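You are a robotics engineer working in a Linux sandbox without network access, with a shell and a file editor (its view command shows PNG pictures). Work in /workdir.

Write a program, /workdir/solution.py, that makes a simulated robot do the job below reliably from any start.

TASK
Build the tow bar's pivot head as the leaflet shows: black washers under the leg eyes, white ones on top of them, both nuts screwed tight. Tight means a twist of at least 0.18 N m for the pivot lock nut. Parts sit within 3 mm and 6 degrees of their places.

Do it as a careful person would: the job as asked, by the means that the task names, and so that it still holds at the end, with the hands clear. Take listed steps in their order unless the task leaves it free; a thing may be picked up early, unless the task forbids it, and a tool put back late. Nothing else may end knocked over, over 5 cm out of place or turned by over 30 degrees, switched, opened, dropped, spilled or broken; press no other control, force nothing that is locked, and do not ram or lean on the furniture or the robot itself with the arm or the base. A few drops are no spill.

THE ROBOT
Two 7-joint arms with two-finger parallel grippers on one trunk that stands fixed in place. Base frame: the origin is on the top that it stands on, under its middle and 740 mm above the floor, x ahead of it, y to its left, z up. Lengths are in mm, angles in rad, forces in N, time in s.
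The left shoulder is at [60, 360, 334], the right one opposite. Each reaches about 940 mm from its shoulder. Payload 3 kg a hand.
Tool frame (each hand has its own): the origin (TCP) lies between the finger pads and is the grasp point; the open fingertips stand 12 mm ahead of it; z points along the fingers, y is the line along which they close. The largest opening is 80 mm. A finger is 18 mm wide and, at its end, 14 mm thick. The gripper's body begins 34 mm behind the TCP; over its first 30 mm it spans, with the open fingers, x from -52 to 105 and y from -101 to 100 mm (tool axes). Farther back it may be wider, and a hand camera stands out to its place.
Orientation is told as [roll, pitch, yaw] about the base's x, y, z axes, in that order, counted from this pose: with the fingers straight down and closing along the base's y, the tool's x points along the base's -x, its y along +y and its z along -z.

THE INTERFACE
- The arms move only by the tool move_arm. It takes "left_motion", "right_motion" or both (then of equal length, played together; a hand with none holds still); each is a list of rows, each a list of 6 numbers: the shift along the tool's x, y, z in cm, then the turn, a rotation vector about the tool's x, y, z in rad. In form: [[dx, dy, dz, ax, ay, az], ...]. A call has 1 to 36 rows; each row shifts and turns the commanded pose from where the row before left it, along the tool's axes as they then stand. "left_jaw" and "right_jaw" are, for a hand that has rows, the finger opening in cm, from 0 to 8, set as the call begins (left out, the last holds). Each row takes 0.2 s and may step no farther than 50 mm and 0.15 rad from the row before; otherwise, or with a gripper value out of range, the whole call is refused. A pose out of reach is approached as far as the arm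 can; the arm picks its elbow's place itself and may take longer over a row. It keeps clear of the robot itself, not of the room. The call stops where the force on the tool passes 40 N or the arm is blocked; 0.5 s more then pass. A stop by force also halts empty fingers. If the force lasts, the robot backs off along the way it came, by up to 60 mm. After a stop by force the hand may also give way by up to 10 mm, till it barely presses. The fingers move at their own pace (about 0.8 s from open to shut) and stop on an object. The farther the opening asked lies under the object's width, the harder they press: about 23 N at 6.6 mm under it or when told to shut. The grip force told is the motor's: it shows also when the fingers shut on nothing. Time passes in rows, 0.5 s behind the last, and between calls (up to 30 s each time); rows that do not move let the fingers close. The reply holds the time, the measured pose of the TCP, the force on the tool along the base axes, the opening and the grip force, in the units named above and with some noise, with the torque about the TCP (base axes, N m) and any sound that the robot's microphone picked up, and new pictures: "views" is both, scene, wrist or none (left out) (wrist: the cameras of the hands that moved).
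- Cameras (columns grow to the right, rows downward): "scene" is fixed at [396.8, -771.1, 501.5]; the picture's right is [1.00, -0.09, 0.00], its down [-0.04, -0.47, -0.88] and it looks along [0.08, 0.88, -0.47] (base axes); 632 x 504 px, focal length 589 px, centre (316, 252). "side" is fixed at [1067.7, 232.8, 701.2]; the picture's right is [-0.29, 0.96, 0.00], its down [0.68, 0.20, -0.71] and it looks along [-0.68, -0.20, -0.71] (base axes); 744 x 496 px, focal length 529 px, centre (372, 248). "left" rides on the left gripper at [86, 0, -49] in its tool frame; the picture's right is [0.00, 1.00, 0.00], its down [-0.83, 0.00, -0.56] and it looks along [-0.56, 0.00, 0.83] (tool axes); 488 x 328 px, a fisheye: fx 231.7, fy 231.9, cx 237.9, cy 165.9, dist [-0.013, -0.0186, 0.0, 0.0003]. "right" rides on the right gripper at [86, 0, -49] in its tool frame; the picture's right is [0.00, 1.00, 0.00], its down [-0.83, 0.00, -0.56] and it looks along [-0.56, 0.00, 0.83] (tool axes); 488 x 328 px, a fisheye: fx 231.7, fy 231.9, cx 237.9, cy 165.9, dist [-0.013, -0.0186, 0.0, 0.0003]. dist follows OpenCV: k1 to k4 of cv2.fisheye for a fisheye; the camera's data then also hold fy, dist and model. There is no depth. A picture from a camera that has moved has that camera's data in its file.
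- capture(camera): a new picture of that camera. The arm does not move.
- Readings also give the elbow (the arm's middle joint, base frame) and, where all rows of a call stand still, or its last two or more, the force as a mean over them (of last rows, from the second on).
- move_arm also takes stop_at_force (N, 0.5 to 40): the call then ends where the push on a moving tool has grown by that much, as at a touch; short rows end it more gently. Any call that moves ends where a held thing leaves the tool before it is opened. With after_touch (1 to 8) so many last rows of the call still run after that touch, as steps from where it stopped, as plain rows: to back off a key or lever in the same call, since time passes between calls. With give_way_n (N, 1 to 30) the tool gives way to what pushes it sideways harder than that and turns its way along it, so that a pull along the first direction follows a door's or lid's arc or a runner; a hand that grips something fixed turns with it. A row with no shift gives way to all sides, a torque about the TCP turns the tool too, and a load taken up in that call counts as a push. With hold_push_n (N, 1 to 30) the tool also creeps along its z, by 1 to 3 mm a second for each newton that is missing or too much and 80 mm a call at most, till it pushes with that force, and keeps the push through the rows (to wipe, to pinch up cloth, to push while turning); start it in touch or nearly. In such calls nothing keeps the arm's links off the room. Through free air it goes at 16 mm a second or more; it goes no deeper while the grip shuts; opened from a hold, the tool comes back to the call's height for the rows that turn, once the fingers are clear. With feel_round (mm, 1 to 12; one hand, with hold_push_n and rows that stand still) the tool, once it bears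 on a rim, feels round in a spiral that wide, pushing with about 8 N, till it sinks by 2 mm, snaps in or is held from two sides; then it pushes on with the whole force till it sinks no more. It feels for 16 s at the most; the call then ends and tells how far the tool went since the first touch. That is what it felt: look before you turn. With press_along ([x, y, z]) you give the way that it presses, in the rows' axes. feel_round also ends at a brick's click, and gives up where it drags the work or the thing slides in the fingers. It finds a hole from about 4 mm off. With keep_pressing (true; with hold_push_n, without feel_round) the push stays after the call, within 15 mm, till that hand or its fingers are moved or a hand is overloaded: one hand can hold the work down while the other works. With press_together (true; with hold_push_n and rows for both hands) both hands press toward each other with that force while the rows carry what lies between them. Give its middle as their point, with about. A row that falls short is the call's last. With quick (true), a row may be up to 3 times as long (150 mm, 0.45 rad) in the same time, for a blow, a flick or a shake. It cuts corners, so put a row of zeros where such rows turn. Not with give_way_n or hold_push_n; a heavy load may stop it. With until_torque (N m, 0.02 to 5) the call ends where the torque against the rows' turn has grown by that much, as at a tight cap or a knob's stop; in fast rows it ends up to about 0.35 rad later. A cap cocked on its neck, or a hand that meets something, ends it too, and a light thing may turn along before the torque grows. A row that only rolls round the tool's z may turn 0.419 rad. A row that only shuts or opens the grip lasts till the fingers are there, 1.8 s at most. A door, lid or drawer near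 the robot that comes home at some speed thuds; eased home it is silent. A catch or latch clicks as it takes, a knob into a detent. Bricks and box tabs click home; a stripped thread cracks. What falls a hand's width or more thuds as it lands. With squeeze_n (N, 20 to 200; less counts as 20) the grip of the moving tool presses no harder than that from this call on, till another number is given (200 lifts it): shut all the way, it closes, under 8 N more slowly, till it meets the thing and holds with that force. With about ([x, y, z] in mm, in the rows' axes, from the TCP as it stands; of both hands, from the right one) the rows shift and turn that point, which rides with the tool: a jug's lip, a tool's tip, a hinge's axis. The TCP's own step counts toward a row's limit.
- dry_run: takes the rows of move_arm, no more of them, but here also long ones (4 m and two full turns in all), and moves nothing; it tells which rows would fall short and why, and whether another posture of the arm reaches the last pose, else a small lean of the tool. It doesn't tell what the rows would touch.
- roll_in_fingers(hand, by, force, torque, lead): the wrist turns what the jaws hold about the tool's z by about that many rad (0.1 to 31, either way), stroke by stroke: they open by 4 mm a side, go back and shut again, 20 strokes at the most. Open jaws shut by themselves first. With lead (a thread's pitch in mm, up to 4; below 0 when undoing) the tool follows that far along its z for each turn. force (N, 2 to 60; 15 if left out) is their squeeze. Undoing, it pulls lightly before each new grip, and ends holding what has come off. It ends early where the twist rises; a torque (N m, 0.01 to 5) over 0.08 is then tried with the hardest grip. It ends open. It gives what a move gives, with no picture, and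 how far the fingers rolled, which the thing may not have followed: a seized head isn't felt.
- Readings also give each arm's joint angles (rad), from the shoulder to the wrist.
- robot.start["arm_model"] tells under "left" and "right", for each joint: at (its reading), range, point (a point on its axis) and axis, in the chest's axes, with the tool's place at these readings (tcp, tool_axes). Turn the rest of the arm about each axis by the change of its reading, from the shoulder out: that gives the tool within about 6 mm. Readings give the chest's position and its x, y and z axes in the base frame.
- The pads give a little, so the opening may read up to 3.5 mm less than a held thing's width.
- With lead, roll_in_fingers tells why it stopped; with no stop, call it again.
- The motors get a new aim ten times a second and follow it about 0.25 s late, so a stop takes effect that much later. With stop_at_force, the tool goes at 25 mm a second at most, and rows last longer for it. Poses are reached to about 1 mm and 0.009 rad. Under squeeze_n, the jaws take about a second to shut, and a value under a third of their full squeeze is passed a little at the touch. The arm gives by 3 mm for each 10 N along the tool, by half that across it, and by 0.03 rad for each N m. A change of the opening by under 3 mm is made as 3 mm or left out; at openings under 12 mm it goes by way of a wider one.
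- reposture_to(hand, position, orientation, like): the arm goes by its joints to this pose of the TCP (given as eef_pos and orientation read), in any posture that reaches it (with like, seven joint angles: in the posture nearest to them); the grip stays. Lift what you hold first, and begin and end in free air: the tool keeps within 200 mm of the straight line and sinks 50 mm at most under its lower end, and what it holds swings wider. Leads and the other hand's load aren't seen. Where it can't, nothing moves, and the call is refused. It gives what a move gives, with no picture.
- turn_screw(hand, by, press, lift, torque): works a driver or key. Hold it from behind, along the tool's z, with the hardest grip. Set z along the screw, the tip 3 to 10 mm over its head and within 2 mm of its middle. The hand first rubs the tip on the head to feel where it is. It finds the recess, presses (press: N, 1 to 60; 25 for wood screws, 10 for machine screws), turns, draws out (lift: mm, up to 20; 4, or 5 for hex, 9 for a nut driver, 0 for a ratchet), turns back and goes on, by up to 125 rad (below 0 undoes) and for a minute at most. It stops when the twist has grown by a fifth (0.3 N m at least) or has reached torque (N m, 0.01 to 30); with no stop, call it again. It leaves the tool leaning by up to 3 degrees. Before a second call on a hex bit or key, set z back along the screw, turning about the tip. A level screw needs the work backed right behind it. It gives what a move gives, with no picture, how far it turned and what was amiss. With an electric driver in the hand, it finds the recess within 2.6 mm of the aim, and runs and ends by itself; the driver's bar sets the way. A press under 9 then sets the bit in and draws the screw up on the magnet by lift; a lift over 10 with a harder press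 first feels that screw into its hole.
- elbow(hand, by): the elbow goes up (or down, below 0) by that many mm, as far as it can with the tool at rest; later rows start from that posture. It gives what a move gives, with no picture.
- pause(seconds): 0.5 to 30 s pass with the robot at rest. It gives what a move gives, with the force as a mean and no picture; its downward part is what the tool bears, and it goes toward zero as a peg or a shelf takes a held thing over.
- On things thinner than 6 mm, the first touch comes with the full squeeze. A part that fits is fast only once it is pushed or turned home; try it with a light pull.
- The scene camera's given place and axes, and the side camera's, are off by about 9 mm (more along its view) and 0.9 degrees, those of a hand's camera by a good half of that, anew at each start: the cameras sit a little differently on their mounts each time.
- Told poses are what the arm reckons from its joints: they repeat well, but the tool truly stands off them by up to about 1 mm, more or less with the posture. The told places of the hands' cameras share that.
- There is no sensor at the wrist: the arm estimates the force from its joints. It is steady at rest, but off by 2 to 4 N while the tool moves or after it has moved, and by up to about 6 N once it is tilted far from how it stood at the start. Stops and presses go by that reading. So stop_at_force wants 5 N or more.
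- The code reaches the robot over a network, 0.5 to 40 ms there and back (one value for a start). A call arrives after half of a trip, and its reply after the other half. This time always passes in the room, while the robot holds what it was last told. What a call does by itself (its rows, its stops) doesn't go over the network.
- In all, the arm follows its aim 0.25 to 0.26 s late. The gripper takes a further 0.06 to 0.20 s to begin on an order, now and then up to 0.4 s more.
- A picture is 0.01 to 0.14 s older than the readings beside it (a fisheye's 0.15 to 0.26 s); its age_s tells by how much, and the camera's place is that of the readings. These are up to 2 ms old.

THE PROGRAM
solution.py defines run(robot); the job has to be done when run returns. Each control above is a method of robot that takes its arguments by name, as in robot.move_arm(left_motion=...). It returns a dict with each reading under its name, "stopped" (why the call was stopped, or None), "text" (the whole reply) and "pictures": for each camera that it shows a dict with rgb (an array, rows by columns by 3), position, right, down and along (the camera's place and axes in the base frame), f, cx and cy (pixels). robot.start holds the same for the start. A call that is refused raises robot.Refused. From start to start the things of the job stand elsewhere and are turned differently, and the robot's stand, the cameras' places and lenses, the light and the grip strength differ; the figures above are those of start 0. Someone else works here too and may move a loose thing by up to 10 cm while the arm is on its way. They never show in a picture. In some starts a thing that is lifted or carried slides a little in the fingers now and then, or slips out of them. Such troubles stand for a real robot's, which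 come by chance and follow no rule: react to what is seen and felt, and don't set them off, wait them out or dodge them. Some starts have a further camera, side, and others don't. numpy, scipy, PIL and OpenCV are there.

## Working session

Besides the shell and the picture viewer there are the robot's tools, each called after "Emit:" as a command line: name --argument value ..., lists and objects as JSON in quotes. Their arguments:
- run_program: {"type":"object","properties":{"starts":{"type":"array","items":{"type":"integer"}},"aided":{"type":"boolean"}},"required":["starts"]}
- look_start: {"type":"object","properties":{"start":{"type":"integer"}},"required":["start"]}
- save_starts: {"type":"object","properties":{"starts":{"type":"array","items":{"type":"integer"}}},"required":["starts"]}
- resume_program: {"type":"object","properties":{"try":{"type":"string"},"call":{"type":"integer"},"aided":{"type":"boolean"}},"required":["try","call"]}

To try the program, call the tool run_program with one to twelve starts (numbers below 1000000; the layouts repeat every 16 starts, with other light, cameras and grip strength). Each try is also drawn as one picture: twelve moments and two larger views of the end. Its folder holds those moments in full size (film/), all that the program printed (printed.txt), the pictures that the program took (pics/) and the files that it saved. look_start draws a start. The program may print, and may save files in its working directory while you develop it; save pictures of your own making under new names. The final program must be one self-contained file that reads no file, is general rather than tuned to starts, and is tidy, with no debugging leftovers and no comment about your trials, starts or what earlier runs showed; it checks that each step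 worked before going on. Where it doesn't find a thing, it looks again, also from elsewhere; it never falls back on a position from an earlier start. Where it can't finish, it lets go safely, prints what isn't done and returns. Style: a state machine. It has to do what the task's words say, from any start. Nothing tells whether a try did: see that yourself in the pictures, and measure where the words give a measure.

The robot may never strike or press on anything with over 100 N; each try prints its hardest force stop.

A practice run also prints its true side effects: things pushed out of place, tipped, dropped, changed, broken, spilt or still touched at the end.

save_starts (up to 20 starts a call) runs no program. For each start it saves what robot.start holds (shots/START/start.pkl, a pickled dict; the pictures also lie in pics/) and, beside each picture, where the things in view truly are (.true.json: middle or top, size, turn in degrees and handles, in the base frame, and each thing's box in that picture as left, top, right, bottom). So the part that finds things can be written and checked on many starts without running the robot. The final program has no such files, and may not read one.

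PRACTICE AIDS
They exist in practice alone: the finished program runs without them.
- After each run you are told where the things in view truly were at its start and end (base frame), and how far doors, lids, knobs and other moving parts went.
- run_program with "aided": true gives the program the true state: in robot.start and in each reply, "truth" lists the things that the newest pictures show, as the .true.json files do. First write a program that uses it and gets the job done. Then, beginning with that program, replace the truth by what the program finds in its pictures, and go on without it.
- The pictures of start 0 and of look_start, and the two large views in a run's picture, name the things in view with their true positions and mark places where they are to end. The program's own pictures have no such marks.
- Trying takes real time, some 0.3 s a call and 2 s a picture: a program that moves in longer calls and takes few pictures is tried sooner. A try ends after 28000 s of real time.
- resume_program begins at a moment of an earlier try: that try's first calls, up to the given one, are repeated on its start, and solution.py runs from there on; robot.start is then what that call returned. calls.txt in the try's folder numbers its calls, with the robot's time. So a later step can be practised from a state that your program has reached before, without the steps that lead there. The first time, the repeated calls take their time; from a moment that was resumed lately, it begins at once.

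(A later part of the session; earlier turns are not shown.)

```bash
cd /workdir && sed -n 1,330p src/a_vision.py
```

```text
import copy
from collections import Counter
from dataclasses import dataclass, replace
from enum import Enum, auto
from functools import cached_property
from itertools import product

import cv2
import numpy as np
from scipy.spatial.transform import Rotation

# ---------------------------------------------------------------------------------------------
# Geometry
# ---------------------------------------------------------------------------------------------

UP = np.array([0.0, 0.0, 1.0])


def unit(v):
    return v / (np.linalg.norm(v, axis=-1, keepdims=True) + 1e-12)


def heading(angle):
    return np.array([np.cos(np.radians(angle)), np.sin(np.radians(angle)), 0.0])


def bearing(v):
    return float(np.degrees(np.arctan2(v[1], v[0])))


def wrap(angle, period=360.0):
    return (angle + period / 2) % period - period / 2


def apart(a, b):
    """Distance in the ground plan."""
    return float(np.hypot(a[0] - b[0], a[1] - b[1]))


def ramp(value, low, high):
    return np.clip((value - low) / (high - low), 0.0, 1.0)


def grid(*axes):
    return np.array(list(product(*axes)), float)


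def axes_of(place):
    """Axes of a place [x, y, z, yaw, tilt about x, tilt about y], or of several."""
    place = np.asarray(place)
    tilt = Rotation.from_rotvec(place[..., [4, 5, 5]] * (1, 1, 0), degrees=True)
    return (tilt * Rotation.from_rotvec(place[..., 3:4] * UP, degrees=True)).as_matrix()


def point_of(place, local):
    return place[:3] + np.asarray(local, float) @ axes_of(place).T


def place_from(origin, axes):
    hinge = np.cross(UP, axes[:, 2])
    tilt = unit(hinge) * np.arctan2(np.linalg.norm(hinge), axes[2, 2])
    yaw = bearing(Rotation.from_rotvec(-tilt).apply(axes[:, 0]))
    return np.array([*origin, yaw, *np.degrees(tilt[:2])])


def tilt_of(place):
    return float(np.hypot(place[4], place[5]))


# ---------------------------------------------------------------------------------------------
# The things of the job
# ---------------------------------------------------------------------------------------------

ALWAYS, FAR, NEAR = 0, 1, -1  # on which side of a thing, seen from the camera, an edge shows


def circle(radius, z, shows=ALWAYS, x=0.0, y=0.0, count=32):
    """Edge points as rows of point, tangent and side. A negative radius makes a hole."""
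    angle = 2 * np.pi * (np.arange(count) + 0.5) / count
    return np.array([[x + abs(radius) * c, y + abs(radius) * s, z,
                      -s * np.sign(radius), c * np.sign(radius), 0, shows]
                     for c, s in zip(np.cos(angle), np.sin(angle))])


def lines(corners, z, shows=ALWAYS, count=12):
    """Edge points along corners that are listed with the material on their left."""
    corners = np.column_stack([corners, np.broadcast_to(z, len(corners))])
    return np.array([[*(a + t * (b - a)), *unit(b - a), shows]
                     for a, b in zip(corners, corners[1:])
                     for t in np.linspace(0.08, 0.92, count)])


def rectangle(half, front, back):
    return [(-half, front), (half, front), (half, back), (-half, back), (-half, front)]


def arc(radius, angles):
    return [radius * heading(angle)[:2] for angle in angles]


def arch(radius, y, axis, angles, shows=ALWAYS):
    """Edge points along a circle that stands across y, with its middle at the height axis."""
    across, rise = np.transpose(arc(radius, angles))
    return lines([(np.sign(y) * x, y) for x in across], axis + rise, shows, 1)


def lying(radius, length):
    """Outline of a cylinder that lies along y."""
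    outline = []
    for end, (side, shows) in product((1, -1), ((1, FAR), (-1, NEAR))):
        x, rise = radius * heading(side * 162)[:2]
        outline += [arch(radius, end * length / 2, radius, side * np.arange(18, 163, 12), shows),
                    lines(end * np.array([(x, length / 2), (x, -length / 2)]), radius + rise, shows)]
    return outline


@dataclass(frozen=True)
class Grip:
    """A way to take a thing."""
    width: float        # between the pads
    side: float = 0.0   # the hand's yaw, counted from the thing's own
    y: float = 0.0      # where along the thing
    shift: float = 0.0  # of the fingers along their width, to get past a neighbour
    rise: float = 0.0   # of the fingers over their usual height, to keep the hand off a bolt


def grips(width, sides=range(0, 360, 15), spots=(0,), shifts=(0,), rises=(0,)):
    return tuple(Grip(width, side, y, shift, rise) for rise, y, shift, side in product(rises, spots, shifts, sides))


@dataclass(eq=False)
class Kind:
    """A kind of thing. Its origin lies on its underside, on the axis of its hole."""
    name: str
    colour: str
    height: float
    outline: list            # edges at which its colour ends
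    radius: float            # of the blob that it makes in a picture
    details: tuple = ()      # further edges
    middle: float = 0.0      # y of the blob
    period: float = 0.0      # turn after which it looks the same; 0 if round
    level: float = 0.0       # height at which it is usually laid out
    tips: float = 0.0        # height of the fingertips over its underside, if nothing stops them
    grips: tuple = ()        # the ways to take it, the best first
    give: float = 3.5        # how much less than its width the jaws may read when they hold it
    lies: bool = False       # on its side, so that it looks the same when rolled about its y
    trim: tuple = ()         # points of a blue ring that tell it from other metal

    @property
    def thin(self):
        return self.height < 5

    @property
    def width(self):
        return self.grips[0].width

    @cached_property
    def border(self):
        return np.vstack(self.outline)

    @cached_property
    def edges(self):
        return np.vstack([*self.outline, *self.details])

    @cached_property
    def hull(self):
        """Points that span its body."""
        return np.vstack([self.edges[:, :3] * (1, 1, 0) + z * UP for z in (0, self.height)])

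    @cached_property
    def bounds(self):
        return np.array([self.hull.min(axis=0), self.hull.max(axis=0)])

    def leeway(self, shift, rise, turn, tilt=0):
        return [shift, shift, rise, turn if self.period else 0, tilt, tilt]


LEVELS = (0.0, 4.0, 13.0)  # bench, tray floor, tray rails
DECK = 51.0                # top of the yoke's tube, and of the top plate
TALLEST = 37.0             # top of the tallest loose part
BOLT_X, BOLT_TOP, PIN_TOP, BUSHING_TOP = 46.0, 73.0, 32.0, 43.0
SPLAY, ASIDE = 18.0, (0, 5, -5)
YOKE_PLATE = [(-32, 68), (-78.1, 22), (-78.1, -32.2), (78.1, -32.2), (78.1, 22), (32, 68)]
HEXAGON = arc(13.8, range(0, 361, 60))
THRUST_EDGES = [circle(22.9, 2.8, FAR), circle(22.9, 1.4, NEAR),
                circle(-12.5, 3.1, FAR), circle(-12.4, 1.8, NEAR)]

YOKE = Kind("yoke", "grey", 30, radius=90, middle=45, period=360,
            outline=[lines(YOKE_PLATE, 10.7, FAR), lines(YOKE_PLATE, 0.0, NEAR),
                     lines(rectangle(25.05, 48.6, 164.9), 47.8, FAR)],
            details=(lines(rectangle(20.15, 92.85, 107.15), DECK, count=8),
                     circle(6.4, BOLT_TOP, x=-BOLT_X), circle(6.4, BOLT_TOP, x=BOLT_X)))
BUMPER = Kind("red bumper", "red", 28, radius=15, level=4, tips=19, grips=grips(24, rises=(0, 3)), give=6,
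              outline=[circle(12.9, 27.2, FAR), circle(12.8, 0.6, NEAR)],
              details=(circle(-5.45, 27.3, count=20),))
BUSHING = Kind("bushing", "orange", 31, radius=14, level=4, tips=21, grips=grips(24, rises=(0, 4)),
               outline=[circle(11.8, 30.6, FAR), circle(11.65, 0.4, NEAR)],
               details=(circle(11.95, 30.2, NEAR), circle(-8.3, 30.35)))
BLACK = Kind("black thrust washer", "dark", 4, THRUST_EDGES, radius=23, level=13, tips=-3.5, grips=grips(46))
WHITE = Kind("white thrust washer", "white", 4, THRUST_EDGES, radius=23, level=13, tips=-2.2, grips=grips(46))
LEG = Kind("leg eye", "grey", 23, radius=23, period=360, level=4, tips=14,
           outline=[circle(22.5, 22.5, count=40)[np.r_[0:25, 35:40]],
                    circle(-12.95, 22.6, FAR), circle(-12.9, 21.2, NEAR),
                    lines([(-12.3, -22), (-12.3, -91.8), (12.3, -91.8), (12.3, -22)], 22.6)],
           grips=grips(25, (-90, 90), (-34, -47, -60)) + grips(45, [*range(-45, 46, 15), *range(135, 226, 15)]))
PLATE = Kind("top plate", "green", 8, radius=65, period=180, level=13, tips=0.5,
             outline=[lines(rectangle(72, -25, 25), 7.7, FAR), lines(rectangle(72, -25, 25), 0.3, NEAR),
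                      circle(-8.6, 8, FAR, x=-BOLT_X), circle(-8.6, 8, FAR, x=BOLT_X)],
             grips=grips(50, (0, 180), shifts=(0, 20, -20)))
WASHER = Kind("bolt washer", "grey", 3, radius=15, tips=-3, grips=grips(30, shifts=ASIDE),
              outline=[circle(14.3, 3.0, FAR), circle(14.55, 1.7, NEAR),
                       circle(-8.85, 2.9, FAR), circle(-8.75, 1.85, NEAR)])
NUT = Kind("lock nut", "blue", 16, radius=11, level=4, tips=5,
           outline=[circle(11.1, 15.15), circle(-8.25, 15.7, FAR), circle(-8.2, 14.8, NEAR)],
           grips=grips(24, range(30, 390, 60)))


def toppled(kind, radius, length):
    """A round part that lies on its side, to be taken across or by its ends."""
    ways = grips(24, (-90, 90), shifts=ASIDE) + grips(length, (0, 180), shifts=ASIDE, rises=(0, 6, 2 * radius - 13))
    return Kind(f"fallen {kind.name}", kind.colour, 2 * radius, lying(radius, length), radius=15, period=180,
                tips=7, grips=ways, give=kind.give, lies=True)


# How the parts that can topple look when they have. A nut's sloping faces mirror the bench.
FALLEN = {
    BUMPER: [toppled(BUMPER, 12.9, 27.6)],
    BUSHING: [toppled(BUSHING, 11.9, 30.6)],
    NUT: [Kind("fallen lock nut", "grey", 24, [lines(rectangle(6.9, -8, 5.6), 24, count=8)],
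               details=(arch(11.1, 7.8, 12, range(30, 151, 12)), lines(rectangle(13.8, -8, 5.6), 12, NEAR, 2)),
               trim=(arch(10.8, 7.2, 12, range(40, 141, 20)),), radius=9, period=360, tips=7, lies=True,
               grips=grips(26, [-90], shifts=ASIDE) + grips(16, (0, 180), shifts=ASIDE, rises=(0, 6))),
          Kind("upturned lock nut", "grey", 16, [lines(HEXAGON, 15, FAR, 6), lines(HEXAGON, 1, NEAR, 6)],
               details=(circle(-8, 16),), radius=13, period=60, tips=7, grips=grips(24, range(0, 360, 60)))]}


# ---------------------------------------------------------------------------------------------
# Seeing
# ---------------------------------------------------------------------------------------------

FINGER_ROW = 235                          # the fingers stand in a hand's picture below this row
BENCH_TINT = np.array([1.21, 1.0, 0.77])  # the bench top's colour under white light


def sample(image, pixels, method=cv2.INTER_LINEAR):
    pixels = np.asarray(pixels, np.float32)
    if not pixels.size:
        return np.zeros(pixels.shape[:-1] + image.shape[2:])
    flat = pixels.reshape(-1, *pixels.shape[-2:])
    values = cv2.remap(image, flat[..., 0], flat[..., 1], method)
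    return values.reshape(pixels.shape[:-1] + image.shape[2:])


class Picture:
    """A picture of a hand camera, with the camera's mount error taken out of its place."""

    def __init__(self, data, mount, bench):
        u, _, vt = np.linalg.svd(np.array([data["right"], data["down"], data["along"]]).T)
        self.told = np.array(data["position"], float), u @ vt
        self.focal = np.array([data["f"], data["fy"]])
        self.centre = np.array([data["cx"], data["cy"]])
        self.bend = np.append(data["dist"][::-1], 1.0)
        self.rgb = cv2.GaussianBlur(data["rgb"].astype(np.float32), (0, 0), 0.6)
        self.bench = bench
        self.n = data.get("n")  #D
        self.clear = np.zeros(self.rgb.shape[:2], np.uint8)  # what lens and fingers leave free
        cv2.circle(self.clear, self.centre.astype(int), 228, 1, -1)
        self.clear[:4] = self.clear[FINGER_ROW:] = 0
        self.set_mount(mount)

    def set_mount(self, mount):
        position, axes = self.told
        self.p = position + axes @ mount[:3]
        self.R = axes @ Rotation.from_rotvec(mount[3:], degrees=True).as_matrix()

    def with_mount(self, mount):
        other = copy.copy(self)
        other.set_mount(mount)
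        return other

    @cached_property
    def colours(self):
        """For each colour name, how well each pixel fits it, from 0 to 1."""
        red, green, blue = np.moveaxis(np.log((self.rgb + 3) / (self.bench + 3) * BENCH_TINT), 2, 0)
        r, b = red - green, blue - green
        cool = ramp(b - r, -0.38, -0.18)
        maps = {"red": ramp(r, 0.65, 0.95) * ramp(b - r, -1.9, -1.6) * ramp(red, -0.9, -0.5),
                "green": ramp(-r, 0.06, 0.18) * ramp(-b, 0.0, 0.1),
                "blue": ramp(b - r, 0.02, 0.25)}
        near_red = cv2.dilate(maps["red"] * ramp(b, -0.5, -0.3), np.ones((7, 7), np.uint8))
        maps["orange"] = ramp(r, 0.23, 0.35) * ramp(b, -0.35, -0.5) * (1 - near_red)
        maps["grey"] = cool * (1 - maps["green"]) * ramp(b - r, 0.4, 0.2)
        maps["dark"] = maps["grey"] * ramp(green, 0.3, -0.05)
        maps["white"] = maps["grey"] * ramp(green, 0.0, 0.3)
        maps["ground"] = (1 - cool) * ramp(r, 0.38, 0.28)
        yellow = ramp(cv2.GaussianBlur(b, (0, 0), 1.0), -0.55, -0.85)
        steps = [np.hypot(*np.gradient(cv2.GaussianBlur(image, (0, 0), 1.0))) for image in (green, yellow / 2)]
        maps["clutter"] = np.maximum(ramp(np.maximum(*steps), 0.025, 0.08), 1 - maps["ground"])
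        return {name: image.astype(np.float32) for name, image in maps.items()}

    def project(self, points):
        q = (points - self.p) @ self.R
        off = np.hypot(q[..., 0], q[..., 1]) + 1e-9
        angle = np.arctan2(off, q[..., 2])
        scale = angle * np.polyval(self.bend, angle ** 2) / off
        return q[..., :2] * scale[..., None] * self.focal + self.centre

    def shows(self, pixels):
        row, column = (np.clip(pixels[..., 1 - k], 0, self.clear.shape[k] - 1).round().astype(int)
                       for k in (0, 1))
        return self.clear[row, column] > 0

    def silhouette(self, points):
        """The pixels that a body spanned by these points covers, with a margin."""
        mask, hull = np.zeros_like(self.clear), cv2.convexHull(self.project(points).round().astype(np.int32))
        return cv2.polylines(cv2.fillConvexPoly(mask, hull, 1), [hull], True, 1, 7) > 0

    def without(self, hidden):
        """The same picture, less these pixels."""
        other = copy.copy(self)
        other.clear = self.clear * ~hidden
        return other

    def on_dark(self, area):
        """The same picture, with the dark surface that fills most of an area counted as ground."""
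        light, other = self.rgb[..., 1] + 3, copy.copy(self)
        if (area & (self.clear > 0)).any():
            usual = np.percentile(light[area & (self.clear > 0)], 40)
            dull = (area * ramp(light / usual, 1.8, 1.4) * self.colours["grey"]).astype(np.float32)
            other.colours = dict(self.colours, grey=self.colours["grey"] - dull,
```

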